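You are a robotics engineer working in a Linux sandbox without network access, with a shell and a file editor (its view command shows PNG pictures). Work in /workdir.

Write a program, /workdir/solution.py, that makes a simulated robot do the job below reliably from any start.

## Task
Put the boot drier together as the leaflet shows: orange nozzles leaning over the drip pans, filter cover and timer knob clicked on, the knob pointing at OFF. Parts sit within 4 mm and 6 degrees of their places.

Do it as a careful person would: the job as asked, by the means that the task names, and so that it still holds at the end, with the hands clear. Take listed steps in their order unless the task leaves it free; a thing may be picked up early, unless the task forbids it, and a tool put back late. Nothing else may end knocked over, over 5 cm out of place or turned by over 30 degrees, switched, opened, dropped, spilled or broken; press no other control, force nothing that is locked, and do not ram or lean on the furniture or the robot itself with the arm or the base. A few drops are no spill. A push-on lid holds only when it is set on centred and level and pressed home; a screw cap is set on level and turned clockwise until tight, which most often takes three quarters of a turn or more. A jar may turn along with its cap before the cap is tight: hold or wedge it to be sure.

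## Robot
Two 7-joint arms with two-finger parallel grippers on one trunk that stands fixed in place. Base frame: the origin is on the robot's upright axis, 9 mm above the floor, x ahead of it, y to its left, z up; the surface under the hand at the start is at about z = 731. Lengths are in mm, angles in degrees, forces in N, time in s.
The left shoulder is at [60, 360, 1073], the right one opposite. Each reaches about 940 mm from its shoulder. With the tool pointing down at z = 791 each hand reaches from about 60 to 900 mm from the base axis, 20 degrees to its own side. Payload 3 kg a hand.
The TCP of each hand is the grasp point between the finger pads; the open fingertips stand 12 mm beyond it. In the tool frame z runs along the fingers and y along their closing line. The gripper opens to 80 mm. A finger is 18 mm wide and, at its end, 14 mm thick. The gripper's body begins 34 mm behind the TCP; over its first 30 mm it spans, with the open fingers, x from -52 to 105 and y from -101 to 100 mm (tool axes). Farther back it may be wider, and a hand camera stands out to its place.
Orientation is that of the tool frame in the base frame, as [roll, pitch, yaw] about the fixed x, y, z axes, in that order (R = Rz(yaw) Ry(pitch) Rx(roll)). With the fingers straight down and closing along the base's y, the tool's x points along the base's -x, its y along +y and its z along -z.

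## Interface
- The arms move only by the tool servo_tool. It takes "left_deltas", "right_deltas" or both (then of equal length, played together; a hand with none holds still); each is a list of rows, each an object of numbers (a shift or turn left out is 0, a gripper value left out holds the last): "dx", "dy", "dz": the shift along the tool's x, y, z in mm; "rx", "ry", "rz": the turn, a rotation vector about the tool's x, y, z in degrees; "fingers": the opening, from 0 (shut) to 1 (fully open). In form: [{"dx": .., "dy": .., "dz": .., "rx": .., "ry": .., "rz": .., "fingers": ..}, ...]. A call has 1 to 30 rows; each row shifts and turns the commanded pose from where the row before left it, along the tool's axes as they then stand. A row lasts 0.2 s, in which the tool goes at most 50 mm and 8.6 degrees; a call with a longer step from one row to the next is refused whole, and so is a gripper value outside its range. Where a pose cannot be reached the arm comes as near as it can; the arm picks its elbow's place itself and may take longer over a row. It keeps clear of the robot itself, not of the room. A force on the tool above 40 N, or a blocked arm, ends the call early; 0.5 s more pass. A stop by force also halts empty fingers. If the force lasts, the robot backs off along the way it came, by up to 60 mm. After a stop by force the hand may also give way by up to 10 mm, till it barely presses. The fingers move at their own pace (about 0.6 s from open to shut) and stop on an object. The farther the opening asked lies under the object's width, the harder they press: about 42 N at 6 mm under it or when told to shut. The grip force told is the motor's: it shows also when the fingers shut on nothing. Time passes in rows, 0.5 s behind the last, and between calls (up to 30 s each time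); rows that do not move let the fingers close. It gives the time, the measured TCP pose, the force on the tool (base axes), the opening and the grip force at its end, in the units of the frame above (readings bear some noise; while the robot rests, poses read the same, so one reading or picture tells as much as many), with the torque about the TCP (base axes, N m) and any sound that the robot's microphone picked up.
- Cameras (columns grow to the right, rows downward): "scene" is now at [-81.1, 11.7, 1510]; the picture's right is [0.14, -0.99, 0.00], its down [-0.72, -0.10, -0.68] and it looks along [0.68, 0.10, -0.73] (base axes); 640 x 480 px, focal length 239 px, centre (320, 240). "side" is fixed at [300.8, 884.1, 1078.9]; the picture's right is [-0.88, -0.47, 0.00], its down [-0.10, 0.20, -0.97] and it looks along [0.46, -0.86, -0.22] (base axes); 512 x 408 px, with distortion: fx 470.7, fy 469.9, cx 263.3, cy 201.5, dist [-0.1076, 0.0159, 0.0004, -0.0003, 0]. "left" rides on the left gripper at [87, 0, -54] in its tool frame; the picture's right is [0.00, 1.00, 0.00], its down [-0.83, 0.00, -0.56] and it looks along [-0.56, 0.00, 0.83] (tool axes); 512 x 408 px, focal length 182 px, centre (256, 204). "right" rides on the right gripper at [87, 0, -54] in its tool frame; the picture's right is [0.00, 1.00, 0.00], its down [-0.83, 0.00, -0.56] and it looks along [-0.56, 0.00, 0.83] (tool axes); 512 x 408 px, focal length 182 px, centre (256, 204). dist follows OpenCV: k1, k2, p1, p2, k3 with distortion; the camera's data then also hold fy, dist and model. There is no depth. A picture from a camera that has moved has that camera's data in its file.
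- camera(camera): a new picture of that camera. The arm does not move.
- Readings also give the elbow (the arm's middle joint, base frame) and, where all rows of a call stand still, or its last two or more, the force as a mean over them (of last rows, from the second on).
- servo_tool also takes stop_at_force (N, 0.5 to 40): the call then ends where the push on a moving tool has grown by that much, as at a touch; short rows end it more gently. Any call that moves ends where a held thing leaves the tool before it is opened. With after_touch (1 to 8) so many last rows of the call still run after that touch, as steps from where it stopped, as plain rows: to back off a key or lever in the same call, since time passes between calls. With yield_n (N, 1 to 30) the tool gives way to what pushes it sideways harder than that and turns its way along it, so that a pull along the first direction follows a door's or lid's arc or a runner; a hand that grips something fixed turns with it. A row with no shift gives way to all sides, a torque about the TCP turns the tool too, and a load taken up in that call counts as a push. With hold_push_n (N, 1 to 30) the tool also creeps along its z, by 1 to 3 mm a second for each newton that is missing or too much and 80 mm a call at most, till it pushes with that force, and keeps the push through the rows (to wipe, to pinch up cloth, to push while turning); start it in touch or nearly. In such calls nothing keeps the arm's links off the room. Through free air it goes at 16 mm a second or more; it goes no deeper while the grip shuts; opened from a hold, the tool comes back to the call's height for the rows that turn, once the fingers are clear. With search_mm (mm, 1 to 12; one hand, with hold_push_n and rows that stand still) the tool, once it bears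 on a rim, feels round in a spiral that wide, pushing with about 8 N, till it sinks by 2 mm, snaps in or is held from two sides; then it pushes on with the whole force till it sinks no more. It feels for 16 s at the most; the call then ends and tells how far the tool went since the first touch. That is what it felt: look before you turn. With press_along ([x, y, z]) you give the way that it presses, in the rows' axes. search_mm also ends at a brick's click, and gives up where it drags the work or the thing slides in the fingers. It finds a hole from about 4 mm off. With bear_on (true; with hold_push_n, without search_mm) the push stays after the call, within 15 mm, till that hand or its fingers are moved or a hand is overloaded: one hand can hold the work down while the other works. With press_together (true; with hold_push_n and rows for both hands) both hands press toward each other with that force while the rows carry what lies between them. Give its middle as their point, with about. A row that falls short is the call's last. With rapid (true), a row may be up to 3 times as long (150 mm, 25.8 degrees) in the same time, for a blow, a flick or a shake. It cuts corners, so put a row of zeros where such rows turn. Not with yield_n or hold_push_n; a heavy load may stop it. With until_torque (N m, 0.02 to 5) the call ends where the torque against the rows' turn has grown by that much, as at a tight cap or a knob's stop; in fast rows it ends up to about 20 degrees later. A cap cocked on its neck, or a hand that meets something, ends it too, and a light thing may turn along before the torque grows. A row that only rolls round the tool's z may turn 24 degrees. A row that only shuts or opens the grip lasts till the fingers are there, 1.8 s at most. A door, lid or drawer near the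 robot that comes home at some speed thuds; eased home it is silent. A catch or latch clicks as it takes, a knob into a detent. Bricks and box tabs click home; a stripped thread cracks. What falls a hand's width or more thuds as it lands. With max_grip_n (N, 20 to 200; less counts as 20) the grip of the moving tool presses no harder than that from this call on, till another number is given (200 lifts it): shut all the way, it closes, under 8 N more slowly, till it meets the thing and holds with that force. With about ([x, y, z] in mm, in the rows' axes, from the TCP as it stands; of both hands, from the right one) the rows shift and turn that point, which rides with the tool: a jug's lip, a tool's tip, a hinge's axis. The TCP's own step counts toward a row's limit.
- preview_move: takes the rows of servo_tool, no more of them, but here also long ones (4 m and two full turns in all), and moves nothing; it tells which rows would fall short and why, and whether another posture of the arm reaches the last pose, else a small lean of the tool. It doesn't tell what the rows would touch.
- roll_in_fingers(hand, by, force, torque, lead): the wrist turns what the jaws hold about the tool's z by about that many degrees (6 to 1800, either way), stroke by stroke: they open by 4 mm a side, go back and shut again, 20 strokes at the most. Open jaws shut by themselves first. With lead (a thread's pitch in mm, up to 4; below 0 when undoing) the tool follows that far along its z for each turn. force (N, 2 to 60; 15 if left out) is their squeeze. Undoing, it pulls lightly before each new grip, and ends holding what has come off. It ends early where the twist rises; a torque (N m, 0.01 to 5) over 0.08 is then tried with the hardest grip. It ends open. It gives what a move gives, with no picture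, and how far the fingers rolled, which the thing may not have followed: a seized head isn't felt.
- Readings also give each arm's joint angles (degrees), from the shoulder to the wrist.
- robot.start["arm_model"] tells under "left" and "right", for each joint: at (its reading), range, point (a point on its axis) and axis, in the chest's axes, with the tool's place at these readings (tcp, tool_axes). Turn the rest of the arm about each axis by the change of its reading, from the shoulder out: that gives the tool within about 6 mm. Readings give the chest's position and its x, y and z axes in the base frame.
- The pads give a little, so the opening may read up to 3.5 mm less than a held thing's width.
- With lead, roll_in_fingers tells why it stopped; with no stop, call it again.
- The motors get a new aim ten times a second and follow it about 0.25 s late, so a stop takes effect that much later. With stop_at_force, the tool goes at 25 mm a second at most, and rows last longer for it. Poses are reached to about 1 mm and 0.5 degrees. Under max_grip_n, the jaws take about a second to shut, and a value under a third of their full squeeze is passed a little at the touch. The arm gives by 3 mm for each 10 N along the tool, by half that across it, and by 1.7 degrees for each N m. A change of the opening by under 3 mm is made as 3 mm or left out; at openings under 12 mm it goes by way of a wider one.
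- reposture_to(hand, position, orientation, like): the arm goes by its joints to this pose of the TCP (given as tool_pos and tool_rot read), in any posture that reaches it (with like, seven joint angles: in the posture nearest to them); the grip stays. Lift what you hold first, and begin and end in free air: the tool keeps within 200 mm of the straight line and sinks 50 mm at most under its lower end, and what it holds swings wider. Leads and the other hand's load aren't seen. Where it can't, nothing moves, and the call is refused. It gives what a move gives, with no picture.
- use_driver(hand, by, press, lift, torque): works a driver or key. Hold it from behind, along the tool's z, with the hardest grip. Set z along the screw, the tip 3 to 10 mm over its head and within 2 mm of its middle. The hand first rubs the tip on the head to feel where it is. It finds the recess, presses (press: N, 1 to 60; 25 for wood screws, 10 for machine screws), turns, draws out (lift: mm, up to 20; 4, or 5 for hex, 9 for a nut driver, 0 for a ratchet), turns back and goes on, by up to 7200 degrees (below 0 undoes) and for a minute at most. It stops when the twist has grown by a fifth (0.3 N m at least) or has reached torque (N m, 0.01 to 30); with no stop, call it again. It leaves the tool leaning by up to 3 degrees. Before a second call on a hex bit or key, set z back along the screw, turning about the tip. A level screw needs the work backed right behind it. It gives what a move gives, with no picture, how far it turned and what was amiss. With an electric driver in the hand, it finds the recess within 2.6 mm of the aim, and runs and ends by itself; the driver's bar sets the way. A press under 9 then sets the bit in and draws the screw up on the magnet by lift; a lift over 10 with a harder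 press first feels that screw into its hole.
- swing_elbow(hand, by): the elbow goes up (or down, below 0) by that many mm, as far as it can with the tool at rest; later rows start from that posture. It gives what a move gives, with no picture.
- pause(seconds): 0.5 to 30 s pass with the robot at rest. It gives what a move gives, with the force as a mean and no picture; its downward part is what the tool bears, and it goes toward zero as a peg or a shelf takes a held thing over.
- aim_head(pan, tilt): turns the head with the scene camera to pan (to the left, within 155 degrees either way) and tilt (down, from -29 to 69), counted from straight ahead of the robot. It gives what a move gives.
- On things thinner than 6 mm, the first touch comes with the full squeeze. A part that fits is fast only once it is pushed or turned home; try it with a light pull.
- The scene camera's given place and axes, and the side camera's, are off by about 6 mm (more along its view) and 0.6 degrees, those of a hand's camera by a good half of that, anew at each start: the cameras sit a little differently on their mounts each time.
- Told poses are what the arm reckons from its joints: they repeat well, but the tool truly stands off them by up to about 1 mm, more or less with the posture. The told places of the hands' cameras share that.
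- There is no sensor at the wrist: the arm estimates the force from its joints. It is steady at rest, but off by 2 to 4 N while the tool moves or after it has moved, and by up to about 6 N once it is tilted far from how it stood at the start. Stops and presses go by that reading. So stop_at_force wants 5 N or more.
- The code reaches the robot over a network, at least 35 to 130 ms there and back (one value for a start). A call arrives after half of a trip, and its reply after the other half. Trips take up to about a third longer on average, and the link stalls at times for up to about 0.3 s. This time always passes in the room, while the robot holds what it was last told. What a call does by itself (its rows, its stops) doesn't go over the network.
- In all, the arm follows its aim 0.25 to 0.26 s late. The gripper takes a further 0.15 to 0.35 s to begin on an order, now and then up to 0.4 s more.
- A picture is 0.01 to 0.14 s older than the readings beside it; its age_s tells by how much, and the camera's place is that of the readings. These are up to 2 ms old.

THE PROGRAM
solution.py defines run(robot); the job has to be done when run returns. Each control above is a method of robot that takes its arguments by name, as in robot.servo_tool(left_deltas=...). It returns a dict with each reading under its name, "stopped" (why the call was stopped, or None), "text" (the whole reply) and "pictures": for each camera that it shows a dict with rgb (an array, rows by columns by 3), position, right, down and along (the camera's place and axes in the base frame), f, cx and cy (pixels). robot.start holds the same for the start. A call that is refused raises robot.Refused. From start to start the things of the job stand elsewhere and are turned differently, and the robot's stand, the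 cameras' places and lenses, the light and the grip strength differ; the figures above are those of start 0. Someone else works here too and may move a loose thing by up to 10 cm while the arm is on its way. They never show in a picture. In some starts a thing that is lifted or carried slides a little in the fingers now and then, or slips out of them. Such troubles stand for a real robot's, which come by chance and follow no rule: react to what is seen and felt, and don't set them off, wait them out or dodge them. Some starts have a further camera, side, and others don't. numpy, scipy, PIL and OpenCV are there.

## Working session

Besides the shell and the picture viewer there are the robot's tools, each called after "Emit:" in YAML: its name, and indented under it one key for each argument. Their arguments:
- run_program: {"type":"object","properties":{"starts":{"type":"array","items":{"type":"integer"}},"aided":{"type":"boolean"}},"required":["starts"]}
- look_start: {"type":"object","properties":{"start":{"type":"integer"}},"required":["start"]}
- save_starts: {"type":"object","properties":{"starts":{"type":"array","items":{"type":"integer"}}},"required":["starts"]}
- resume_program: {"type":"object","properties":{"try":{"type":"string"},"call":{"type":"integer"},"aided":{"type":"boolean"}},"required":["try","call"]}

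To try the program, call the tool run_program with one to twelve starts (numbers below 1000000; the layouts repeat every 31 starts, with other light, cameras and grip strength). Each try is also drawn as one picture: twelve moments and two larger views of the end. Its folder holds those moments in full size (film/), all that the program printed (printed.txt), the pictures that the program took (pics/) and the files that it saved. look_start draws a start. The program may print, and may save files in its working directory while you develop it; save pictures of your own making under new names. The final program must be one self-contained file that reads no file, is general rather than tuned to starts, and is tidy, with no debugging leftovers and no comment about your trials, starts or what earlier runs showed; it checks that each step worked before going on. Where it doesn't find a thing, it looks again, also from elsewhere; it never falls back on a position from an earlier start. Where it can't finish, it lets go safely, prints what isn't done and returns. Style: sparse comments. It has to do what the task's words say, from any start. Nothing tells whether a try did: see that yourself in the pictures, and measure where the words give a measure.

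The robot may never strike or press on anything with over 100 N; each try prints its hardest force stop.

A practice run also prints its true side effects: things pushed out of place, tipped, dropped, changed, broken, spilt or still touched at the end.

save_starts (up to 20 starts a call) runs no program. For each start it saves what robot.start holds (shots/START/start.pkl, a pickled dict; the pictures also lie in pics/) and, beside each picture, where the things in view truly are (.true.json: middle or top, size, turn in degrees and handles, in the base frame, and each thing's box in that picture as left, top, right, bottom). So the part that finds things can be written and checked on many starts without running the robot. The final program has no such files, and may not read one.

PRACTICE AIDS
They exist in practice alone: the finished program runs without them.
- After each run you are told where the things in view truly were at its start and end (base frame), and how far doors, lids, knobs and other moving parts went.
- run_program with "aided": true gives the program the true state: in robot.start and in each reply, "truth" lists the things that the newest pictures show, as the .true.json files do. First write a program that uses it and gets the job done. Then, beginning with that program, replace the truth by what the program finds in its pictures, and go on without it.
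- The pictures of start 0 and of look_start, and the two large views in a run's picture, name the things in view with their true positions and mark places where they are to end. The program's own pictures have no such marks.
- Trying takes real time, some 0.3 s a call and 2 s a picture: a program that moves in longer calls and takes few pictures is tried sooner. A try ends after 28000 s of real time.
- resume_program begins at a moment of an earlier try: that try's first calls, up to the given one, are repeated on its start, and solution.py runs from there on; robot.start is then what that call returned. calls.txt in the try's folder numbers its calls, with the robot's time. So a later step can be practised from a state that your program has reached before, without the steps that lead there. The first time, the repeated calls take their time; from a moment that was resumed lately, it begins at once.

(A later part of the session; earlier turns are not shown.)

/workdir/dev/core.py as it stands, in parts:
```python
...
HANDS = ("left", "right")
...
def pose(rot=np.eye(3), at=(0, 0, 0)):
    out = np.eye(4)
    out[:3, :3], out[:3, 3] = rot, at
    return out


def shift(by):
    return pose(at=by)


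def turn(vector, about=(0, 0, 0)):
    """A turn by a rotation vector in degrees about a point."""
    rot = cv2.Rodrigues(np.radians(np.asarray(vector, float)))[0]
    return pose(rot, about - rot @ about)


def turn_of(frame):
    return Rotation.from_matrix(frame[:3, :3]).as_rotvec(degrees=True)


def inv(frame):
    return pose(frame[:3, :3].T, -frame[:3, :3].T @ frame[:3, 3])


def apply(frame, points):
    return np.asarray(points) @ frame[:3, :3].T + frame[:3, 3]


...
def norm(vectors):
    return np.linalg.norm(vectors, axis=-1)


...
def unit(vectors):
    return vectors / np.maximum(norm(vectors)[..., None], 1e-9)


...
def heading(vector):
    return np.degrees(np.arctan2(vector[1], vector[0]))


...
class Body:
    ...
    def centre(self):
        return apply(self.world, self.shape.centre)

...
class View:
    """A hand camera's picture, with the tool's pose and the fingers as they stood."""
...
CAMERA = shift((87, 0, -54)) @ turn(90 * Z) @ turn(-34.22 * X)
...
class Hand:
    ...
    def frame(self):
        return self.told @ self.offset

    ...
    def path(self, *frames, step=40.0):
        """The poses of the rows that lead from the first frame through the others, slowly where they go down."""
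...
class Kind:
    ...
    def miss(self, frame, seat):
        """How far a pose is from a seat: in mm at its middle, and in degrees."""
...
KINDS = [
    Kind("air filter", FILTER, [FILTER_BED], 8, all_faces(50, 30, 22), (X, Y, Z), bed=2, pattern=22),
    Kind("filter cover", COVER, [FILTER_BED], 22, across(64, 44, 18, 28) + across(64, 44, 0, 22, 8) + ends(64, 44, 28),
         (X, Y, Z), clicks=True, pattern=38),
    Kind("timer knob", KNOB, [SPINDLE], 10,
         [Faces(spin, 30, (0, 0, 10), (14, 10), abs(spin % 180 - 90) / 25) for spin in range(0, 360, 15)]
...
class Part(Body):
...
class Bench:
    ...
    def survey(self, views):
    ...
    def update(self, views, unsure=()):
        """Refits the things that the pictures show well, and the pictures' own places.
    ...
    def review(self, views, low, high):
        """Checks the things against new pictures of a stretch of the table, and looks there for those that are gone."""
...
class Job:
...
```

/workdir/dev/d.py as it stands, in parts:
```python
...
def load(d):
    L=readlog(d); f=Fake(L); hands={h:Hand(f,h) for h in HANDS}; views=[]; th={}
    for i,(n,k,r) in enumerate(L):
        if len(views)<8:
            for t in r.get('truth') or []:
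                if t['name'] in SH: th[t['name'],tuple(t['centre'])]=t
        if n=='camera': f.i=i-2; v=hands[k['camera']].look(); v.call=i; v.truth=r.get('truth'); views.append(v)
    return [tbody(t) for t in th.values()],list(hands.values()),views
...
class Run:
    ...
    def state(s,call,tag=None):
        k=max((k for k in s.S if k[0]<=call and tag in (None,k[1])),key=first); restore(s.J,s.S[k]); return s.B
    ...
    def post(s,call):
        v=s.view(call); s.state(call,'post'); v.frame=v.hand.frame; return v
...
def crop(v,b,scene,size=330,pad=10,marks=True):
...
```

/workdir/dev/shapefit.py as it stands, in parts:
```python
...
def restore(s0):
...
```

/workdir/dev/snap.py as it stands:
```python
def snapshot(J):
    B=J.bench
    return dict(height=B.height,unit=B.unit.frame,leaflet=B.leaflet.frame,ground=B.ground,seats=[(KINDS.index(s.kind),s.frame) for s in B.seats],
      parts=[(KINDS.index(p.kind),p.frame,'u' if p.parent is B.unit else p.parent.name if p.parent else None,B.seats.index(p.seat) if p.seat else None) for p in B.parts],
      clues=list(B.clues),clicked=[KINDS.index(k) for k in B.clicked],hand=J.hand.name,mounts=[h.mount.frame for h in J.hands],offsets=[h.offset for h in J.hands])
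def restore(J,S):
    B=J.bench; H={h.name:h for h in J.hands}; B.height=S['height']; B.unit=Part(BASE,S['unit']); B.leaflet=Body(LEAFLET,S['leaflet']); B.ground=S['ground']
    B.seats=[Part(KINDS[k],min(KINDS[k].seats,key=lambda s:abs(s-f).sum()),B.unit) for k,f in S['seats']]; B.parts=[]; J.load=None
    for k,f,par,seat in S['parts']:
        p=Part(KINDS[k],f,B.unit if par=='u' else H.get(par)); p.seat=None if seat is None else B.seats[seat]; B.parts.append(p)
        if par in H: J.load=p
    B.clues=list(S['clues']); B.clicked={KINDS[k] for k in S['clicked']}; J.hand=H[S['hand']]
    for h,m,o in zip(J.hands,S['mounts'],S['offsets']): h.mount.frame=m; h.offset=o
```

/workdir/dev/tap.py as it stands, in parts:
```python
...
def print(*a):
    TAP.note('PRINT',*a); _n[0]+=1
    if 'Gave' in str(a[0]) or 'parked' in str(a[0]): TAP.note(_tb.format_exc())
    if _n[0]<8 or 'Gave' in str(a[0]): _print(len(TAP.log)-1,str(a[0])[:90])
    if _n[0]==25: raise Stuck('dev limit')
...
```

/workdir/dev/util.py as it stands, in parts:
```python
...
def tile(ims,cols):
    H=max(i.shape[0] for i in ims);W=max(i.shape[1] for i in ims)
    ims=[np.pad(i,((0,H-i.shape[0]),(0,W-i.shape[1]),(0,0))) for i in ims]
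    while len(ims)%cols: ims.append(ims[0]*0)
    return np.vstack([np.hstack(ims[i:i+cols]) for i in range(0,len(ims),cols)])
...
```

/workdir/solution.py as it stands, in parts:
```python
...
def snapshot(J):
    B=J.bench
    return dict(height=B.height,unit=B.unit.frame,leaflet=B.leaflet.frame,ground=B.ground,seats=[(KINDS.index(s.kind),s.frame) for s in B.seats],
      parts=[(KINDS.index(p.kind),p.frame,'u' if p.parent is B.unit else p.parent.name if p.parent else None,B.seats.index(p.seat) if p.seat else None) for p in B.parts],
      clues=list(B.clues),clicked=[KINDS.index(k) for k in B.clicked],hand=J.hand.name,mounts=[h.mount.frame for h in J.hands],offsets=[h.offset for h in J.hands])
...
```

```bash
cd /workdir && sed -n 1,140p src/40_arm.py | grep -v '^\s*$' | sed -n 28,125p; sed -n 52,100p src/30_fit.py
```

```text
    def downward(self):
        return (-self.frame[2, :3]).tolist()
    @property
    def clicked(self):
        return "snap" in self.heard or "click" in self.heard
    @property
    def wound_up(self):
        joints = self.read("joint angles")
        return (abs(joints[:5:2]) > (115, 115, 95)).any() or joints[3] < 15
    def unwind(self):
        """Goes by the joints to a plain posture high over the table."""
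        self.reply = self.robot.reposture_to(hand=self.name, position=[650, 330 * self.side, self.shoulder[2] + 30],
                                             orientation=[180, 0, 180], like=[3, 10, 0, 105, 0, 65, 3])
    def posture(self, frames):
        """For many tool poses, elbow up: the wrists, forearms, spans from the shoulder and last joint's angles."""
        along = frames[:, :3, 2]
        flange = frames[:, :3, 3] - FLANGE * along - self.shoulder
        forearm = unit(flange * (1, 1, 0))
        for _ in range(4):
            out = unit(forearm - along * dot(forearm, along)[:, None])
            wrist = flange - 88 * out
            span = norm(wrist)
            bend = np.arccos(np.clip((span ** 2 + 392.8 ** 2 - 326.6 ** 2) / (2 * 392.8 * span), -1, 1))
            slope = np.maximum(np.arcsin(wrist[:, 2] / span) - bend - 0.21, -1.0)[:, None]
            forearm = unit(wrist * (1, 1, 0)) * np.cos(slope) + Z * np.sin(slope)
        roll = self.side * np.degrees(np.arctan2(-dot(out, frames[:, :3, 1]), -dot(out, frames[:, :3, 0])))
        return wrist + self.shoulder, forearm, span, wrap(roll - ROLL_MIDDLE) + ROLL_MIDDLE
    def coordinates(self, frame):
        """Place, lean and spin of a pose, the spin counted as the last joint can follow it."""
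        lean = unit(np.cross(-Z, frame[:3, 2])) * angle(-Z, frame[:3, 2])
        rough = heading(frame[:3, 3] - self.shoulder) + self.side * self.posture(frame[None])[3][0]
        return np.r_[frame[:3, 3], lean, rough + wrap(heading(-(turn(-lean) @ frame)[:3, 0]) - rough)]
    def path(self, *frames, step=40.0):
        """The poses of the rows that lead from the first frame through the others, slowly where they go down."""
        rows = []
        for start, end in zip(frames, frames[1:]):
            a, b = self.coordinates(start), self.coordinates(end)
            if abs(wrap(b[6] - a[6])) < 20:
                b[6] = a[6] + wrap(b[6] - a[6])
            by = b - a
            count = int(np.ceil(max(norm(by[:3]) / step, -by[2] / 10, (norm(by[3:6]) + abs(by[6])) / 8, 1)))
            rows += [shift(c[:3]) @ turn(c[3:6]) @ turn(c[6] * Z) @ DOWN for c in np.linspace(a, b, count + 1)[1:]]
        return rows
    def sweep(self, start, end):
        """Poses along a level way, bent so that the arm neither folds up nor overstretches."""
        tools = np.array([start] + self.path(start, end, step=28))
        spans = self.posture(tools)[2]
        wanted = spans.clip(min(spans[0], spans[-1], 560), LONGEST - 8)
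        for _ in range(3):
            wrists, _, spans, _ = self.posture(tools)
            tools[:, :2, 3] += unit(wrists - self.shoulder)[:, :2] * (wanted - spans)[:, None]
        return tools
    def deltas(self, poses):
        steps = [inv(a) @ b for a, b in zip([self.frame] + poses, poses)]
        return [dict(zip(("dx", "dy", "dz", "rx", "ry", "rz"), np.r_[s[:3, 3], turn_of(s)].tolist())) for s in steps]
    def send(self, rows, **options):
        """Plays the rows; False if something stopped them."""
        for start in range(0, len(rows), 30):
            self.reply = self.robot.servo_tool(**{self.name + "_deltas": rows[start:start + 30]}, **options)
            self.heard += str(self.reply.get("heard", ""))
            if self.reply["stopped"]:
                return False
        return True
    def go(self, *frames, step=40.0, opening=None, **options):
        rows = self.deltas(self.path(self.frame, *frames, step=step))
        if opening is not None:
            rows[0]["fingers"] = float(opening) / OPEN
        return self.send(rows, **options)
    def press(self, force):
        self.send([{}] * 8, hold_push_n=force, press_along=self.downward)
    def is_at(self, frame):
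        offset = inv(frame) @ self.frame
        return norm(offset[:3, 3]) < 4 and norm(turn_of(offset)) < 3
    def grip(self, opening):
        """Opens or shuts the fingers, and waits till they have followed."""
        for _ in range(5):
            self.send([{"fingers": float(opening) / OPEN}])
            if self.opening > opening - 4 and (opening or self.read("grasp_force") > 10):
                break
    def look(self):
        self.reply = self.robot.pause(seconds=0.5)
        picture = self.robot.camera(camera=self.name)["pictures"][self.name]
        axes = Rotation.from_matrix(np.c_[picture["right"], picture["down"], picture["along"]]).as_matrix()
        self.offset = inv(self.told) @ pose(axes, picture["position"]) @ inv(CAMERA)
        self.view = View(self, picture)
        return self.view
    """A hand camera's picture, with the tool's pose and the fingers as they stood."""

    def __init__(self, hand, picture):
        self.hand, self.frame, self.mount = hand, hand.frame, hand.mount
        self.focal, self.middle = picture["f"], np.array([picture["cx"], picture["cy"]]) - 0.5
        self.rgb = balanced(picture["rgb"])
        side = shift(Y * hand.opening / 2)
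        self.fingers = [Body(FINGER, side, hand), Body(FINGER, turn(180 * Z) @ side, hand)]
        self.gripper = self.fingers + [Body(PALM, pose(), hand)]

    @property
    def camera(self):
        return self.frame @ self.mount.frame

    def seen(self, body):
        """The body's pose in the camera's frame."""
        return inv(self.mount.frame) @ body.frame if body.parent is self.hand else inv(self.camera) @ body.world

    def pixels(self, points):
        return self.middle + self.focal * points[..., :2] / np.maximum(points[..., 2:], 1.0)

    def rays(self, pixels):
        return unit(np.c_[(pixels - self.middle) / self.focal, np.ones(len(pixels))])

    def within(self, pixels, margin=3):
        return ((pixels > margin) & (pixels < np.array(self.rgb.shape[1::-1]) - 1 - margin)).all(-1)

    def cast(self, pixels, bodies):
        """Distance and paint that the bodies and the gripper should show at the pixels."""
        rays = self.rays(pixels)
        depth, paint = np.full(len(rays), np.inf), np.full(len(rays), TABLE)
        for body in bodies + self.gripper:
            seen = self.seen(body)
            which = passing(apply(seen, body.shape.centre), body.shape.radius, rays)
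            if len(which):
                found, colour = body.shape.cast(inv(seen)[:3, 3], rays[which] @ seen[:3, :3])
                nearer = found < depth[which]
                depth[which[nearer]], paint[which[nearer]] = found[nearer], colour[nearer]
        return depth, paint

    def depths(self, bodies):
        """The distance to the bodies and the gripper at every fourth pixel."""
        coarse = np.mgrid[2:self.rgb.shape[0]:4, 2:self.rgb.shape[1]:4]
        return self.cast(coarse.reshape(2, -1).T[:, ::-1], bodies)[0].reshape(coarse.shape[1:])

    def paints(self):
        """Each pixel's paint, judged by its colour."""
        rgb = cv2.GaussianBlur(self.rgb, (3, 3), 0.6)
```

```bash
cd /workdir && python - <<'E'
import cv2,glob,numpy as np,sys
sys.path.insert(0,'dev')
from util import tile
fs=sorted(glob.glob('runs/040_start504/pics/*.png'),key=lambda f:int(f.split('/')[-1].split('_')[0]))
print([f.split('/')[-1][:-4] for f in fs[4:26]])
ims=[]
for f in fs[11:20]:
    im=cv2.imread(f)[::-1,::-1].copy(); cv2.putText(im,f.split('/')[-1],(5,400),0,0.7,(0,0,255),2); ims.append(cv2.resize(im,None,fx=.8,fy=.8))
cv2.imwrite('pics/k.png',tile(ims,3))
E
```

```text
['006_left', '010_left', '014_left', '018_left', '024_right', '028_right', '032_right', '036_right', '041_right', '047_right', '052_right', '056_right', '064_right', '073_right', '089_right', '094_right', '099_right', '102_right', '111_left', '117_left', '121_left', '124_left']
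```

View /workdir/pics/k.png

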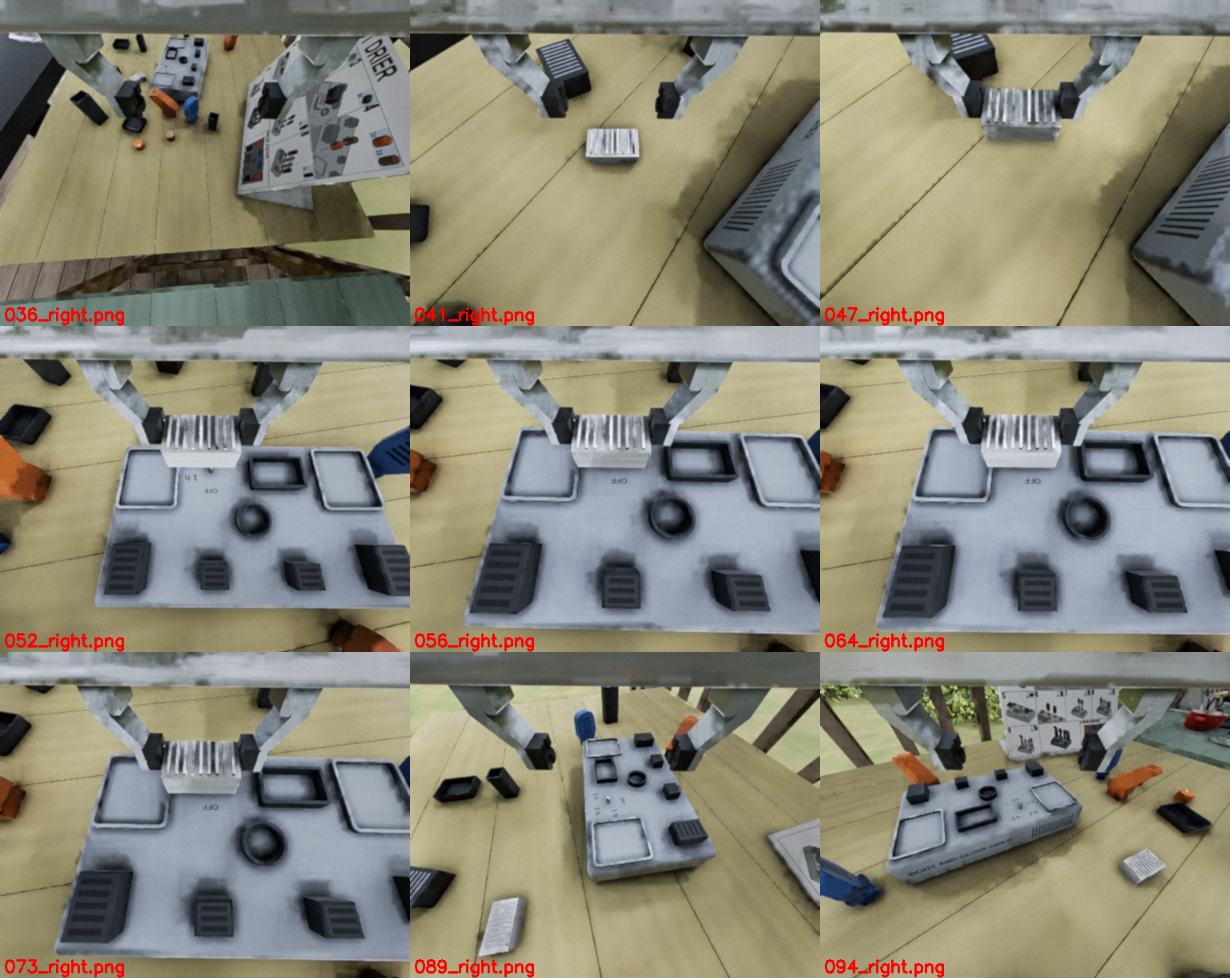

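```bash
cd /workdir && sed -n 20,86p src/50_bench.py | grep -v '^\s*$'; sed -n 208,296p src/50_bench.py; sed -n 172,274p src/70_job.py | grep -v '^\s*$'; sed -n 8,34p src/40_arm.py
```

```text
            out[near] = np.minimum(out[near], (extent - limits[:, None]).max(0))
    return out
class Bench:
    """The table, the unit, the leaflet and the parts, as far as pictures have shown them."""
    def __init__(self, height):
        self.height, self.unit, self.leaflet, self.ground = height, None, None, None
        self.parts, self.seats, self.clicked, self.tried = [], [], set(), set()
        self.losses, self.clues, self.refusals, self.unit_lost = collections.defaultdict(list), [], [], False
    @property
    def bodies(self):
        return [body for body in (self.unit, self.leaflet) if body] + self.parts
    @property
    def loose(self):
        return [part for part in self.parts if part.parent is None]
    @property
    def empty(self):
        return [seat for seat in self.seats if all(part.seat is not seat for part in self.parts)]
    @property
    def missing(self):
        return [kind for kind in KINDS for _ in kind.seats[sum(p.kind is kind for p in self.parts):]]
    @property
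    def lacking(self):
        """The kind of thing for want of which the next step can't be done, if any."""
        return BASE if self.unit_lost else any_of(seat.kind for seat in self.empty[:1] if seat.kind in self.missing)
    @property
    def skyline(self):
        """How high things may stand by now, whether or not their places are known."""
        seats = [seat for seat in self.seats if seat in self.tried or seat not in self.empty]
        return max([self.height + 140] + [seat.world[2, 3] + seat.shape.high[2] for seat in seats])
    def stack(self, seat):
        """The seated parts on the same spot of the deck as a seat, from the bottom up."""
        parts = [part for part in self.parts if part.seat and norm((part.seat.frame - seat.frame)[:2, 3]) < 1]
        return sorted(parts, key=lambda part: self.seats.index(part.seat))
    def topmost(self, part):
        return self.stack(part.seat)[-1] if part.seat else part
    def aim(self, target):
        """Where a part has to go; a seat on a duct goes by how that duct stands."""
        if target in self.seats and target.kind.base and self.stack(target):
            duct = self.stack(target)[0]
            return duct.world @ inv(duct.seat.frame) @ target.frame
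        return target.world
    def lose(self, thing):
        self.parts = [part for part in self.parts if part is not thing]
        self.unit_lost |= thing is self.unit
        self.clues.append(thing.centre)
        self.losses[thing.kind].append(Part(thing.kind, thing.world))
    def refused_at(self, seat):
        """Where a part doesn't go in, the unit needs a new look; if that happens again, the part under it a new try."""
        self.clues.append(seat.centre)
        self.refusals.append(seat)
        for part in self.stack(seat) if self.refusals.count(seat) % 2 == 0 else []:
            part.loosen()
    def find_unit(self, views, frames, share):
        """Fits the unit afresh round some poses; True if that shows clearly more than this share of its contour."""
        found = [(max(share + 0.25, 0.5), self.unit.frame)]
        for frame, by in itertools.product(frames, block((-12, 0, 12), (-12, 0, 12), [0])):
            self.unit.frame = shift(by + (found[0][1] - frame)[2, 3] * Z) @ frame
            share = self.best_fit(views, self.unit, (0,), (FREE, FREE, 0.01, 0.01, 0.01, FREE), (12, 8, 5, 3, 2))[0]
            found.append((share, self.unit.frame))
        self.unit.frame = max(found, key=first)[1]
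        return self.unit.frame is not found[0][1]

    def best_fit(self, views, body, spins, spread=ON_TABLE, reaches=(4, 2)):
        """Fits the body from each of the spins; gives the best share of contour found, and the body so posed."""
        start, centre, found = body.frame, body.centre, []
        for spin in spins:
            body.frame = turn(spin * Z, centre) @ start
            traces = fit(views, [body], [Unknown(body, spread, centre)], list({*self.bodies, body}), reaches)
            found.append((support(traces, body)[0], body.frame))
        share, body.frame = max(found, key=first)
        return share, body

    def review(self, views, low, high):
        """Checks the things against new pictures of a stretch of the table, and looks there for those that are gone."""
        shares = self.update(views)
        if shares.get(self.unit, 1) < 0.6:
            frame = self.floor(views).footprint(UNIT)
            if self.find_unit(views, [frame, frame @ turn(180 * Z)], shares[self.unit]):
                shares = self.update(views)
        self.unit_lost = not self.confirms(self.unit, shares.get(self.unit, 1))
        found = []
        for seated in (False, True):
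            for part in self.parts:
                if bool(part.seat) == seated and not (self.confirms(part, shares.get(part, 1)) or self.fast(part)):
                    self.lose(part)
            while new := self.seek(views, low, high, fallen=True):
                found += new
            if self.missing or self.unit_lost:
                break  # seated parts may be hidden by what is missing
            shares = self.update(views) if found else shares
        return found

    def guesses(self, views, volume, kind, fallen):
        """Fits of a kind of part to the likeliest places, each with the share of its contour that was found."""
        stances = [shift(self.height * Z) @ stance for stance in kind.stances[:None if fallen else 1]]
        for frame in volume.proposals(kind.shape, stances, 6)[:8]:
            part = Part(kind, frame)
            yield self.best_fit(views, part, *((kind.doubts, ON_TABLE) if part.upright else ((0,), LYING)))
        for frame in volume.tumbled(kind.shape, 20) if fallen else []:
            share, part = self.best_fit(views, Part(kind, frame), (0,), [FREE] * 6, (8, 5, 3, 2))
            yield 0.85 * share, part
        for seat in self.empty if fallen else []:
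            if seat.kind is kind and any(norm((lost.centre - seat.centre)[:2]) < 40 for lost in self.losses[kind]):
                share, part = self.best_fit(views, Part(kind, seat.world), (0,), (0.5, 0.5, 0.5, 0.5, 0.5, 1))
                coloured = np.concatenate([view.shows_colour_of(part, self.bodies) for view in views])
                if coloured.sum() > 0.7 * len(coloured):
                    yield share, part

    def choose_top(self, part):
        """Of a part's two like ends, takes that for its top which is up or, if it fell over, points away from there."""
        top = 3 * Z
        for lost in self.losses[part.kind][-1:]:
            top = top + 2 * lost.frame[:3, 2] + lost.frame[2, 2] * unit((part.centre - lost.centre) * (1, 1, 0))
        flips = part.kind.likenesses[::len(part.kind.twins)]
        part.frame = max(part.frame @ flips, key=lambda frame: frame[:3, 2] @ top)

    def seek(self, views, low, high, fallen=False):
        """Looks for the missing parts in a stretch of the table; gives those found."""
        if not self.missing:
            return []
        volume = Volume(views, (*low, self.height + 2), (*high, self.height + (190 if fallen else 105)), 4, self.bodies)
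        volume.clear(self.bodies)
        guesses, known = [], len(self.parts)
        for kind in dict.fromkeys(self.missing):
            judge = volume.judge(kind.shape)
            for share, part in self.guesses(views, volume, kind, fallen):
                sits = self.seat_of(part) and self.confirms(part, share - 0.1)
                guesses.append((share * (1 if sits else judge(part.frame[None])[0]), part))
        for merit, part in sorted(guesses, key=first, reverse=True):
            inside = distances(apply(part.frame, part.shape.skin[0]), self.parts[known:], 1) < 0
            if merit > 0.3 and part.kind in self.missing and inside.mean() < 0.15:
                self.parts.append(part)
                self.choose_top(part)
                part.right_way_up = 5 * part.world[2, 2] if fallen else np.inf
                read_marks(views, part, self.bodies)
                self.settle(part)
        return self.parts[known:]


    def carry_out(self, move):
        if not move:
            raise Stuck(f"no way to bring the {self.bench.empty[0].kind.name} to its place")
        self.use(move.hand)
        if isinstance(move, Drag):
            self.drag(move)
            return
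        self.take(move)
        if move.part is self.bench.unit:
            self.slide_unit(move)
        elif self.bench.on_spindle(move.part):
            self.turn_knob(move)
        else:
            self.lift(move)
            self.set_down(move)
    def drag(self, move):
        """Draws a part along with the fingertips on its top or, if it is open there, against its wall."""
        hand = self.hand
        self.travel(shift(20 * Z) @ move.tool, 0)
        if self.feel(shift(-8 * Z) @ move.tool, step=2, stop_at_force=6):
            self.feel(shift(move.by + 12 * unit(move.by)) @ hand.frame, step=3, stop_at_force=8)
        else:
            rows = hand.deltas(hand.path(hand.frame, shift(move.by) @ hand.frame, step=3))
            hand.send(rows, hold_push_n=6, press_along=hand.downward)
        hand.failures.append(move.tool)
        self.bench.lose(move.part)
        self.back_off(0, 40)
    def take(self, carry):
        hand, part = self.hand, carry.part
        def tool(up=0, back=0):
            return shift(up * Z) @ part.world @ carry.grasp @ shift(-back * Z)
        self.travel(tool(50, carry.slide), carry.opening)
        planned = part.world
        if not self.observe(part):
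            self.bench.lose(part)
            raise Trouble(f"the {part.kind.name} isn't where it was")
        away, turned = part.kind.miss(part.world, planned)
        if self.bench.clues or away > 6 or turned > 10:
            raise Trouble(f"things have changed round the {part.kind.name}")
        free = self.feel(tool(35, carry.slide), tool(0, carry.slide), tool(), step=10, stop_at_force=8)
        if free and hand.is_at(tool()):
            hand.grip(0)
            if abs(hand.opening - carry.width) < 2.5 or (carry.twist and hand.opening > 12):
                return
        hand.failures.append(tool())
        self.leave(carry, f"no proper hold on the {part.kind.name}")
    def leave(self, carry, why):
        self.bench.lose(carry.part)
        self.hand.grip(carry.opening)
        self.back_off(carry.slide, 50)
        raise Trouble(why)
    def back_off(self, back, up):
        out = self.hand.frame @ shift(-back * Z)
        self.move(out, shift(up * Z) @ out, step=10)
    def slide_unit(self, carry):
        base, start = carry.part, self.hand.frame
        self.feel(shift(carry.target.centre - base.centre) @ start, step=4, stop_at_force=28)
        base.frame = shift((self.hand.frame - start)[:3, 3] * (1, 1, 0)) @ base.frame
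        self.hand.grip(carry.opening)
        self.back_off(0, 70)
        if not self.observe(base, True):
            self.bench.lose(base)
    def turn_knob(self, carry):
        """Turns the clicked-on knob to OFF, look by look, since it slips in the fingers."""
        hand, knob = self.hand, carry.part
        for _ in range(3):
            by = wrap(heading(self.bench.unit.frame[:3, 0]) - heading(knob.frame[:3, 0]))
            if abs(by) > 1:
                steps = np.linspace(0, by, int(abs(by) / 10) + 2)[1:]
                self.feel(*[turn(step * Z, knob.centre) @ hand.frame for step in steps], stop_at_force=10)
                knob.frame = knob.frame @ turn(by * Z)
                self.observe(knob)
        hand.grip(carry.opening)
        self.back_off(0, 50)
        self.check_placing(knob, True)
    def lift(self, carry):
        hand, part, start = self.hand, carry.part, self.hand.frame
        self.load, self.steady = part, []
        part.frame, part.parent, part.seat = carry.held, hand, None
        self.feel(shift(25 * Z) @ start, step=5, stop_at_force=9)
        if hand.read("ft_force")[2] < -8:
            hand.go(start, step=2)
            self.load = None
            self.bench.clicked |= {part.kind} if part.kind.clicks else set()
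            self.leave(carry, f"the {part.kind.name} is stuck")
        self.bench.clicked.discard(part.kind)
        if abs(hand.opening - carry.width) > 3:
            raise Trouble(f"the {part.kind.name} is held across its corners")
        self.check_load()
    def check_load(self):
        if not self.observe(self.load):
            raise Trouble(f"the {self.load.kind.name} hangs askew")

def pointing(at, spin=0.0, pitch=0.0):
    """A tool pose: straight down with the camera toward the robot, then pitched ahead and spun."""
    return shift(at) @ turn(spin * Z) @ turn(-pitch * Y) @ DOWN


class Hand:
    def __init__(self, robot, name):
        self.robot, self.name, self.side = robot, name, 1 if name == "left" else -1
        self.shoulder = np.add(robot.start["chest position"], (60, 360 * self.side, 0))
        self.reply, self.offset, self.heard = robot.start, pose(), ""
        self.mount, self.view, self.failures = Mount(CAMERA), None, []
        self.rest = pointing((520, 750 * self.side, self.shoulder[2]))

    def read(self, what):
        return np.array(self.reply[f"{self.name}_{what}"])

    @property
    def told(self):
        return pose(Rotation.from_euler("xyz", self.read("tool_rot"), degrees=True).as_matrix(), self.read("tool_pos"))

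    @property
    def frame(self):
        return self.told @ self.offset

    @property
    def opening(self):
```

```bash
cd /workdir && export OMP_NUM_THREADS=1 && cat >> dev/d.py <<'E'
import json
class Pics:
    """replay from the pics folder of a try without a log"""
    def __init__(s,d):
        s.d='runs/%s_start%s/pics/'%tuple(d.split('_')); s.n=sorted(int(f.split('/')[-1].split('_')[0]) for f in glob.glob(s.d+'*.png') if '/000_' not in f)
        s.start={'chest position':[0,0,1073]}; s.J=Job(s); s.B=s.J.bench
    def view(s,n,opening=80):
        f=glob.glob(s.d+'%03d_*.png'%n)[0]; name=f.split('_')[-1][:-4]; p=json.load(open(f[:-3]+'json')); p['rgb']=cv2.imread(f)[:,:,::-1]
        h=s.J.hands[HANDS.index(name)]; h.reply={name+'_tool_rot':[0,0,0],name+'_tool_pos':[0,0,0],name+'_width':opening}
        h.offset=pose(Rotation.from_matrix(np.c_[p['right'],p['down'],p['along']]).as_matrix(),p['position'])@inv(CAMERA); return View(h,p)
AB={'air filter':'fi','filter cover':'co','timer knob':'kn','cedar block':'ce','drip pan':'pa','glove duct':'gd','glove paddle':'gp','boot duct':'bd','boot nozzle':'no','drier unit':'U'}
def sh(r): return ' '.join('%s%d'%(AB[p.kind.name],100*s) for p,s in r.items())
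E
cat > dev/t77.py <<'E'
from d import *
P=Pics('040_504'); B=P.B
B.survey([P.view(n) for n in P.n[:8]]); u=lambda:(B.unit.frame[:3,3].round(1),round(heading(B.unit.frame[:3,0]),1)); print(u(),len(B.parts))
for n in (52,56,64,73): print(n,sh(B.update([P.view(n,49)])),u())
vs=[P.view(n) for n in (89,94,99,102)]; c=B.unit.centre[:2]; B.review(vs,c-230,c+230); print(u(),B.unit_lost,sh(B.update(vs)))
B.parts=[]
for s in B.seats:
    p=Part(s.kind,s.frame,B.unit); p.seat=s; B.parts.append(p)
B.clicked={k for k in KINDS if k.clicks}
pickle.dump(snapshot(P.J),open('dev/s504.pkl','wb'))
print([n for n in P.n if 540<n<800])
E
python dev/t77.py; grep -h -o " U[0-9]*" <(grep -h "see.*held" runs/03[0-9]*/log.txt) | tr -d ' U' | python -c "
import sys,numpy as np
a=np.array([int(l) for l in sys.stdin]); print(len(a),np.percentile(a,[0,.2,.5,1,2,5,20,50]))"
```

```text
(array([715.3,  75.4, 734.4]), np.float64(-97.6)) 14
52 U7 gp59 gd94 fi0 no58 gp98 no75 (array([715.3,  75.4, 734.4]), np.float64(-97.6))
56 U7 gp15 fi5 (array([715.3,  75.4, 734.4]), np.float64(-97.6))
64 U7 gp14 fi0 (array([715.3,  75.4, 734.4]), np.float64(-97.6))
73 U8 gp13 fi6 (array([715.3,  75.4, 734.4]), np.float64(-97.6))
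(array([763. , 152.7, 734.4]), np.float64(-96.2)) False U77 gp91 gd96 pa83 co91 no74 gp94 no80 fi86
[541, 545, 548, 554, 558, 561, 564, 567, 570, 573, 576, 580, 584, 587, 590, 593, 597, 600, 603, 606, 609, 615, 619, 622, 630, 634, 637, 640, 644, 648, 651, 654, 657, 660, 663, 666, 670, 675, 680, 684, 687, 694, 698, 703, 707, 710, 720, 723, 728, 732, 735, 740, 744, 747, 751, 754, 757, 760, 764, 767, 770, 775, 779, 782, 790, 794, 799]
2189 [28. 38. 43. 49. 55. 60. 71. 86.]
```

```bash
cd /workdir && export OMP_NUM_THREADS=1 && cat > dev/t78.py <<'E'
from d import *
P=Pics('040_504'); B=P.B
last=None; out=[]
for n in P.n:
    if 520<n<720:
        v=P.view(n); out.append('%d%s%s'%(n,v.hand.name[0],v.frame[:3,3].round().astype(int).tolist()))
print(' '.join(out).replace(', ',','))
print(P.n[-14:])
E
python dev/t78.py
```

```text
521l[541,188,832] 525l[801,257,996] 528l[800,258,965] 533l[800,259,987] 536l[668,-127,856] 541l[668,-124,831] 545l[776,39,995] 548l[776,40,962] 554l[776,41,986] 558l[706,152,995] 561l[819,152,993] 564l[765,318,994] 567l[680,12,994] 570l[752,257,993] 573l[810,421,993] 576l[781,157,994] 580l[868,256,992] 584l[706,152,995] 587l[819,151,994] 590l[764,316,993] 593l[679,11,993] 597l[801,41,994] 600l[621,40,993] 603l[742,198,993] 606l[668,-77,994] 609l[776,41,985] 615l[776,41,963] 619l[776,41,993] 622l[776,40,962] 630l[777,40,987] 634l[707,153,994] 637l[820,150,993] 640l[765,316,993] 644l[679,11,994] 648l[828,101,994] 651l[656,151,994] 654l[813,271,992] 657l[696,-8,995] 660l[751,256,994] 663l[812,421,994] 666l[781,156,994] 670l[867,256,993] 675l[814,110,957] 680l[812,111,932] 684l[812,110,962] 687l[811,110,931] 694l[813,108,957] 698l[801,258,989] 703l[801,259,962] 707l[801,259,992] 710l[801,259,961]
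[2695, 2699, 2702, 2710, 2714, 2719, 2723, 2726, 2733, 2736, 2741, 2745, 2748, 2753]
```

```bash
cd /workdir && export OMP_NUM_THREADS=1 && cat > dev/t78.py <<'E'
from d import *
P=Pics('040_504'); B=P.B
for ns in ((558,561,564,567),(584,587,590,593),(634,637,640,644)):
    restore(P.J,pickle.load(open('dev/s504.pkl','rb')))
    vs=[P.view(n) for n in ns]; f=[v.frame for v in vs]; r=B.update(vs,B.parts); print(sh(r),[(v.frame-g)[:3,3].round(1) for v,g in zip(vs,f)])
    print('  ',[(AB[p.kind.name],*np.round(p.kind.miss(p.frame,p.seat.frame),1).tolist()) for p in B.parts])
ims=[crop(v,B.unit,B.bodies,500,40,False) for v in vs[:2]]+[crop(P.view(n),B.unit,B.bodies,500,40,False) for n in (558,561)]
cv2.imwrite('pics/k.png',tile(ims,2))
E
python dev/t78.py
```

```text
U78 co84 kn84 ce88 pa92 pa91 gd85 gd88 gp89 gp88 bd91 bd93 no82 no89 [array([-0.1, -0.2, -0.3]), array([ 0.7,  1.1, -0.2]), array([-0.5,  1.9,  0.2]), array([ 0.2, -0.8, -0.9])]
   [('fi', 0.0, 0.0), ('co', 0.7, 0.5), ('kn', 1.6, 0.4), ('ce', 1.2, 0.1), ('pa', 0.8, 0.7), ('pa', 0.7, 0.7), ('gd', 1.2, 0.1), ('gd', 1.3, 0.9), ('gp', 1.3, 0.4), ('gp', 1.3, 0.1), ('bd', 2.0, 0.6), ('bd', 1.6, 0.5), ('no', 1.3, 0.3), ('no', 1.2, 0.9)]
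U78 co84 kn91 ce87 pa94 pa92 gd86 gd89 gp87 gp90 bd91 bd91 no83 no89 [array([-0.4, -0.1,  0.1]), array([ 0.6,  0.9, -0. ]), array([-0.3,  2. ,  0.1]), array([ 0.2, -0.9, -1.1])]
   [('fi', 0.0, 0.0), ('co', 0.8, 0.5), ('kn', 1.6, 0.5), ('ce', 1.3, 0.1), ('pa', 1.1, 1.0), ('pa', 1.0, 0.8), ('gd', 1.1, 0.3), ('gd', 1.3, 0.9), ('gp', 1.3, 0.5), ('gp', 1.3, 0.3), ('bd', 1.9, 0.9), ('bd', 1.8, 0.7), ('no', 1.3, 0.4), ('no', 1.1, 0.8)]
U79 co85 kn78 ce85 pa92 pa89 gd82 gd88 gp88 gp89 bd90 bd94 no82 no90 [array([-0.2, -0.5, -0.3]), array([ 0.6,  1. , -0.1]), array([-0.4,  2.1, -0. ]), array([ 0.2, -0.7, -0.9])]
   [('fi', 0.0, 0.0), ('co', 0.8, 0.5), ('kn', 2.1, 0.5), ('ce', 1.3, 0.1), ('pa', 0.9, 0.8), ('pa', 0.8, 0.7), ('gd', 1.2, 0.5), ('gd', 1.3, 0.8), ('gp', 1.2, 0.6), ('gp', 1.1, 0.6), ('bd', 1.9, 0.8), ('bd', 1.7, 0.3), ('no', 1.1, 0.3), ('no', 1.4, 0.3)]
```

View /workdir/pics/k.png

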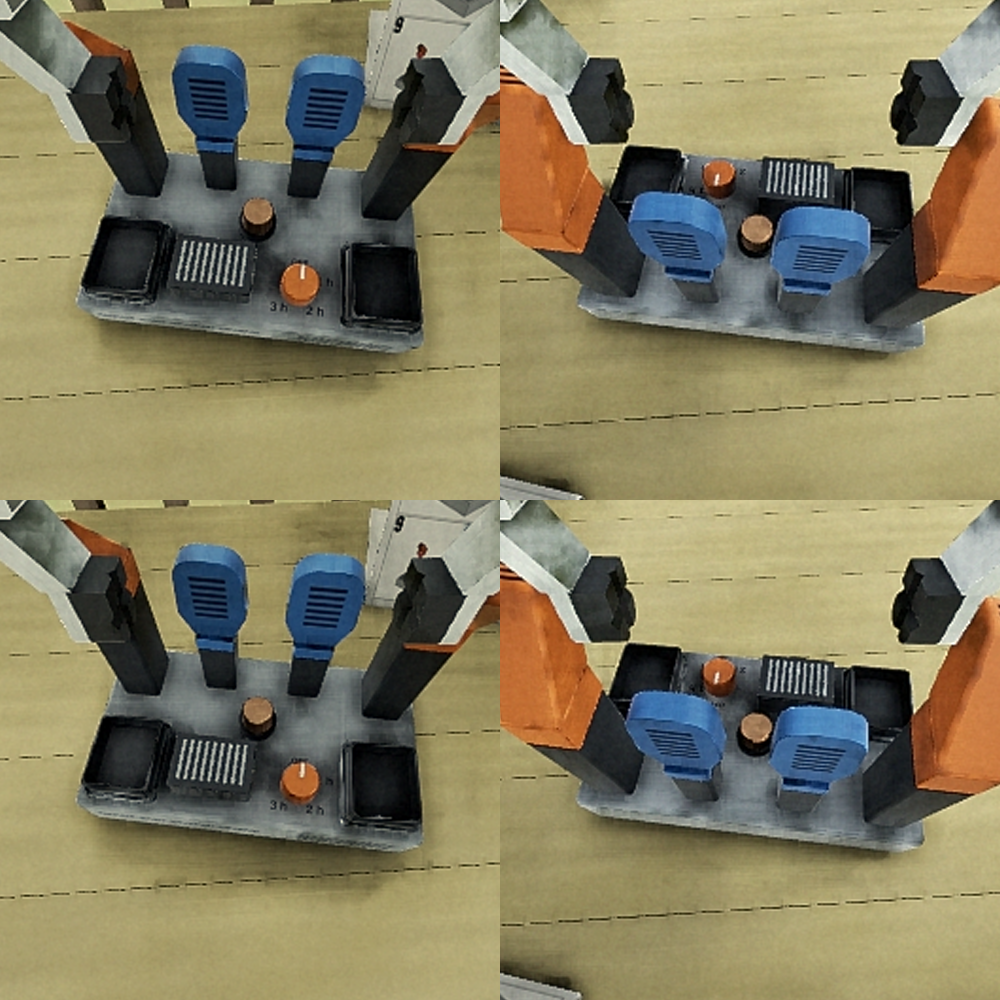

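```bash
cd /workdir && export OMP_NUM_THREADS=1 && cat > dev/t78.py <<'E'
from d import *
P=Pics('040_504'); B=P.B
restore(P.J,pickle.load(open('dev/s504.pkl','rb')))
print([((inv(CAMERA)@h.mount.frame)[:3,3].round(1),turn_of(inv(CAMERA)@h.mount.frame).round(2)) for h in P.J.hands],B.height)
for i in range(5):
    vs=[P.view(n) for n in (558,561,564,567)]; f=[v.frame for v in vs]; r=B.update(vs,B.parts)
    if i in(0,1,4): print([(v.frame-g)[:3,3].round(1).tolist() for v,g in zip(vs,f)]); print('  ',' '.join('%s%s'%(AB[p.kind.name],(p.centre-p.seat.centre).round(1).tolist()) for p in B.parts[1::2]))
R=Run('041_504'); B=R.state(30)
print([((inv(CAMERA)@h.mount.frame)[:3,3].round(1),turn_of(inv(CAMERA)@h.mount.frame).round(2)) for h in R.J.hands],B.height,[t['foot_top_z'] for t in R.L[0][2]['truth'] if t['name']=='drier unit'])
E
python dev/t78.py; tail -15 runs/041_start504/log.txt | cut -c1-120; grep -n "def miss" -A10 src/45_kinds.py
```

```text
[(array([ 3.2,  1.1, -1.1]), array([ 0.28,  0.03, -0.28])), (array([-2.3,  0.1,  1.8]), array([ 0.03, -0.06, -0.39]))] 734.3889181268414
[[-0.1, -0.2, -0.3], [0.7, 1.1, -0.2], [-0.5, 1.9, 0.2], [0.2, -0.8, -0.9]]
   co[0.3, 0.5, -0.4] ce[0.7, 0.5, -0.8] pa[-0.2, -0.6, 0.3] gd[0.1, -0.3, -1.2] gp[0.7, -0.5, 0.9] bd[0.0, -0.1, -1.6] no[-0.4, 0.7, 0.9]
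[[-0.1, -0.5, -0.3], [0.7, 0.8, -0.1], [-0.5, 1.6, 0.2], [-0.0, -1.1, -0.8]]
   co[0.3, 0.6, -0.5] ce[0.7, 0.6, -1.0] pa[-0.2, -0.6, 0.2] gd[0.1, -0.4, -1.8] gp[0.7, -0.5, 0.9] bd[0.1, -0.1, -2.1] no[-0.4, 0.7, 0.9]
[[-0.2, -0.6, -0.4], [0.7, 0.6, -0.3], [-0.5, 1.5, 0.0], [-0.0, -1.4, -1.0]]
   co[0.3, 0.6, -0.7] ce[0.7, 0.6, -1.3] pa[-0.2, -0.7, 0.0] gd[0.0, -0.4, -2.3] gp[0.7, -0.5, 0.7] bd[0.1, -0.1, -2.4] no[-0.4, 0.6, 0.7]
[(array([ 3.2,  1.1, -1.1]), array([ 0.29,  0.  , -0.3 ])), (array([-2.3,  0.1,  1.7]), array([ 0.02, -0.06, -0.41]))] 734.3998013163014 [[735.0, 806.0]]
403    settle no 0.9 0.6 True
403 INSPECT
417    see [-0.4  0.3 -1.6] U75 gd94 pa93 bd91 gp90 pa93 co74 bd94 no89 gp92 gd96 kn75 ce89 no88
417    settle gd 1.2 3.0 True
417    settle pa 1.5 0.5 True
417    settle bd 0.6 0.4 True
417    settle gp 1.0 0.6 True
417    settle pa 1.9 0.3 True
417    settle bd 0.7 0.2 True
417    settle no 1.3 0.5 True
417    settle gp 0.9 0.5 True
417    settle gd 0.5 0.6 True
417    mark 0.35 -1.0 yaw -99.8 [-99.0]
417    settle ce 1.3 0.3 True
417    settle no 0.6 0.4 True
52:    def miss(self, frame, seat):
53-        """How far a pose is from a seat: in mm at its middle, and in degrees."""
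54-        offset = inv(seat) @ frame
55-        turned = norm(Rotation.from_matrix((offset @ self.likenesses)[:, :3, :3]).as_rotvec(degrees=True)).min()
56-        if self.shape is CEDAR:
57-            turned = np.degrees(np.arccos(min(abs(offset[2, 2]), 1)))
58-        return norm(apply(offset, self.shape.centre) - self.shape.centre), turned
59-
60-
61-KINDS = [
62-    Kind("air filter", FILTER, [FILTER_BED], 8, all_faces(50, 30, 22), (X, Y, Z), bed=2, pattern=22),
```

```bash
cd /workdir && grep -n "def unloading" -A32 src/65_planner.py; grep -n "def free_places\|def spots\|def places" -A18 src/6*.py | head -40; grep -h -o " U[0-9]*" <(grep -h " see " runs/03[0-9]*/log.txt | grep -v held) | tr -d ' U' | python -c "
import sys,numpy as np
a=np.array([int(l) for l in sys.stdin]); print(len(a),np.sort(a)[:40])"
```

```text
28:    def unloading(self, hand, part):
29-        """The best pose of the hand over a free place for what it holds, if there is one."""
30-        bench, options = self.bench, []
31-        others = [body for body in bench.bodies if body is not part]
32-        spun = np.array([turn(spin * Z) @ pose(hand.frame[:3, :3]) for spin in range(0, 360, 30)])
33-        for spot in self.spots(part, ()):
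34-            tools = shift(spot + 20 * Z) @ spun
35-            costs = reach_costs(hand, tools) - clearances(hand, tools, OPEN, others, -np.inf, 30.0)
36-            options.append((costs.min(), shift((20 + 2 * part.shape.radius) * Z) @ tools[costs.argmin()]))
37-        return [tool for cost, tool in sorted(options, key=first)[:1] if cost < np.inf]
38-
39-    def carry(self, part, seat, without=(), taken=()):
40-        """The first carry on a part's way to a seat, or, with no seat, to standing in a free place.
41-        A part that can't be stood up is turned as far as it can be, and left to tip over by itself."""
42-        kind, without = part.kind, [part, *without]
43-        start = self.stop(part, without)
44-        goals = [self.stop(seat, without)] if seat and (part.upright or part.shape is not KNOB) else []
45-        least = sum(stop.least() for stop in [start] + goals)
46-        if least == np.inf:
47-            return None
48-        carry = first_carry(start, [], goals)
49-        if carry and carry.cost < least + 2.5 * CARRY_COST:
50-            return carry
51-        places = [shift(spot) @ turn(spin * Z) for spot in self.spots(part, taken) for spin in range(0, 360, 30)]
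52-
53-        def table(*stances):
54-            return [self.stop(Part(kind, place @ stance), without) for place in places for stance in stances]
55-
56-        standing, lying = table(kind.stances[0]), [] if part.upright else table(*kind.stances[1:])
57-        carry = first_carry(start, lying + standing * bool(goals), goals or standing)
58-        down = -part.world[2, :3]
59-        axis = unit(np.cross(-Z, down) + 0.1 * X * (down[2] > 0.99))
60-        for tilt, up in [(10, 0), (10, 4), (10, 8)] + [(tilt, 8) for tilt in range(15, 130, 15)]:
src/65_planner.py:13:    def spots(self, part, taken):
src/65_planner.py-14-        """A few free places on the table, handy and near the part."""
src/65_planner.py-15-        bench = self.bench
src/65_planner.py-16-        places, inset = bench.ground
src/65_planner.py-17-        places = np.c_[places, np.full(len(places), bench.height)]
src/65_planner.py-18-        room = distances(places, [body for body in (*bench.bodies, *taken) if body is not part], 130)
src/65_planner.py-19-        far = np.array([norm(places[:, :2] - hand.shoulder[:2]) for hand in self.hands])
src/65_planner.py-20-        merit = (room - norm(places - part.centre) / 15 - np.maximum(far.min(0) - 620, 0) / 3
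src/65_planner.py-21-                 - np.maximum(far.max(0) - 720, 0) / 10 - np.maximum(180 - inset, 0) / 2)
src/65_planner.py-22-        spots = []
src/65_planner.py-23-        for i in np.argsort(-merit):
src/65_planner.py-24-            if room[i] > part.shape.radius + 10 and len(spots) < 3 and all(norm(places[i] - s) > 100 for s in spots):
src/65_planner.py-25-                spots.append(places[i])
src/65_planner.py-26-        return spots
src/65_planner.py-27-
src/65_planner.py-28-    def unloading(self, hand, part):
src/65_planner.py-29-        """The best pose of the hand over a free place for what it holds, if there is one."""
src/65_planner.py-30-        bench, options = self.bench, []
src/65_planner.py-31-        others = [body for body in bench.bodies if body is not part]
2097 [ 5 11 21 30 34 34 35 35 36 37 37 38 39 39 39 40 40 41 41 41 42 43 43 43
 43 43 43 44 44 44 45 45 45 45 45 45 45 45 46 46]
```

```bash
cd /workdir && grep -n -E " see .* U([0-9]|[12][0-9]) " runs/03[0-9]*/log.txt | cut -c1-150; cat > dev/t79.py <<'E'
from d import *
import re
rng=np.random.default_rng(0); out=[]
for d in sorted(glob.glob('runs/03[7-9]*')):
    calls=[int(l.split()[0]) for l in open(d+'/log.txt') if ' see ' in l and 'held' in l and re.search(r' U\d',l)]
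    R=Run(d)
    for c in calls[:2]+list(rng.choice(calls[2:],2)):
        v=R.post(int(c)); B=R.B; f=B.unit.frame; r=rng.uniform(8,100); a=rng.uniform(0,360) if rng.random()<.6 else heading(f[:3,0])+90*rng.integers(4)
        B.unit.frame=shift(apply(turn(a*Z),r*X))@f@turn(rng.normal(0,2)*Z)
        s=B.update([v]).get(B.unit,-1); out.append((s,r,norm((B.unit.frame-f)[:3,3]),sum(bool(p.seat) for p in B.parts)))
o=np.array(out); bad=o[o[:,2]>3]; print(len(o),'refound',(o[:,2]<=3).sum(),'not shown',(bad[:,0]<0).sum()); print(np.percentile(bad[bad[:,0]>=0,0],[10,50,70,80,90,95,100])); print(bad[np.argsort(-bad[:,0])[:14]])
E
export OMP_NUM_THREADS=1; time python dev/t79.py
```

```text
runs/032_start336/log.txt:27:102    see [ 0.2 -1.  -1.4] U21 gd94 pa79 gp93 bd92 pa86 fi36 no80 bd82 gd86
runs/037_start390/log.txt:29:87    see [-0.3 -0.4 -0.9] U5 pa91 ce69 bd62 fi46 no78
runs/037_start390/log.txt:31:100    see [-1.2 -0.7 -0.7] U11 pa85 ce84 gd92 bd74 fi53 no87
runs/037_start390/log.txt:127:292    see [-0.1  2.1 -0.5] U28 gd74 ('held', [0.3, 0.1, -0.0], [-0.0, 0.0, 0.0])
144 refound 23 not shown 16
[0.07 0.12 0.22 0.29 0.35 0.44 0.75]
[[ 0.75 23.37  3.12  9.  ]
 [ 0.68 14.78  3.66  0.  ]
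 [ 0.65  9.65  5.4   2.  ]
 [ 0.47 37.82 36.94  5.  ]
 [ 0.45 19.29 19.29  0.  ]
 [ 0.45 28.84 28.84  0.  ]
 [ 0.43 26.34 26.34  0.  ]
 [ 0.41 51.81 51.81  4.  ]
 [ 0.41 48.51 48.51  3.  ]
 [ 0.36 32.09 32.09  0.  ]
 [ 0.36 61.82 61.82  0.  ]
 [ 0.35 99.27 99.27  4.  ]
 [ 0.35 79.75 79.75  0.  ]
 [ 0.34 71.85 71.85  1.  ]]
real	1m19.054s
user	1m16.894s
sys	0m1.084s
```

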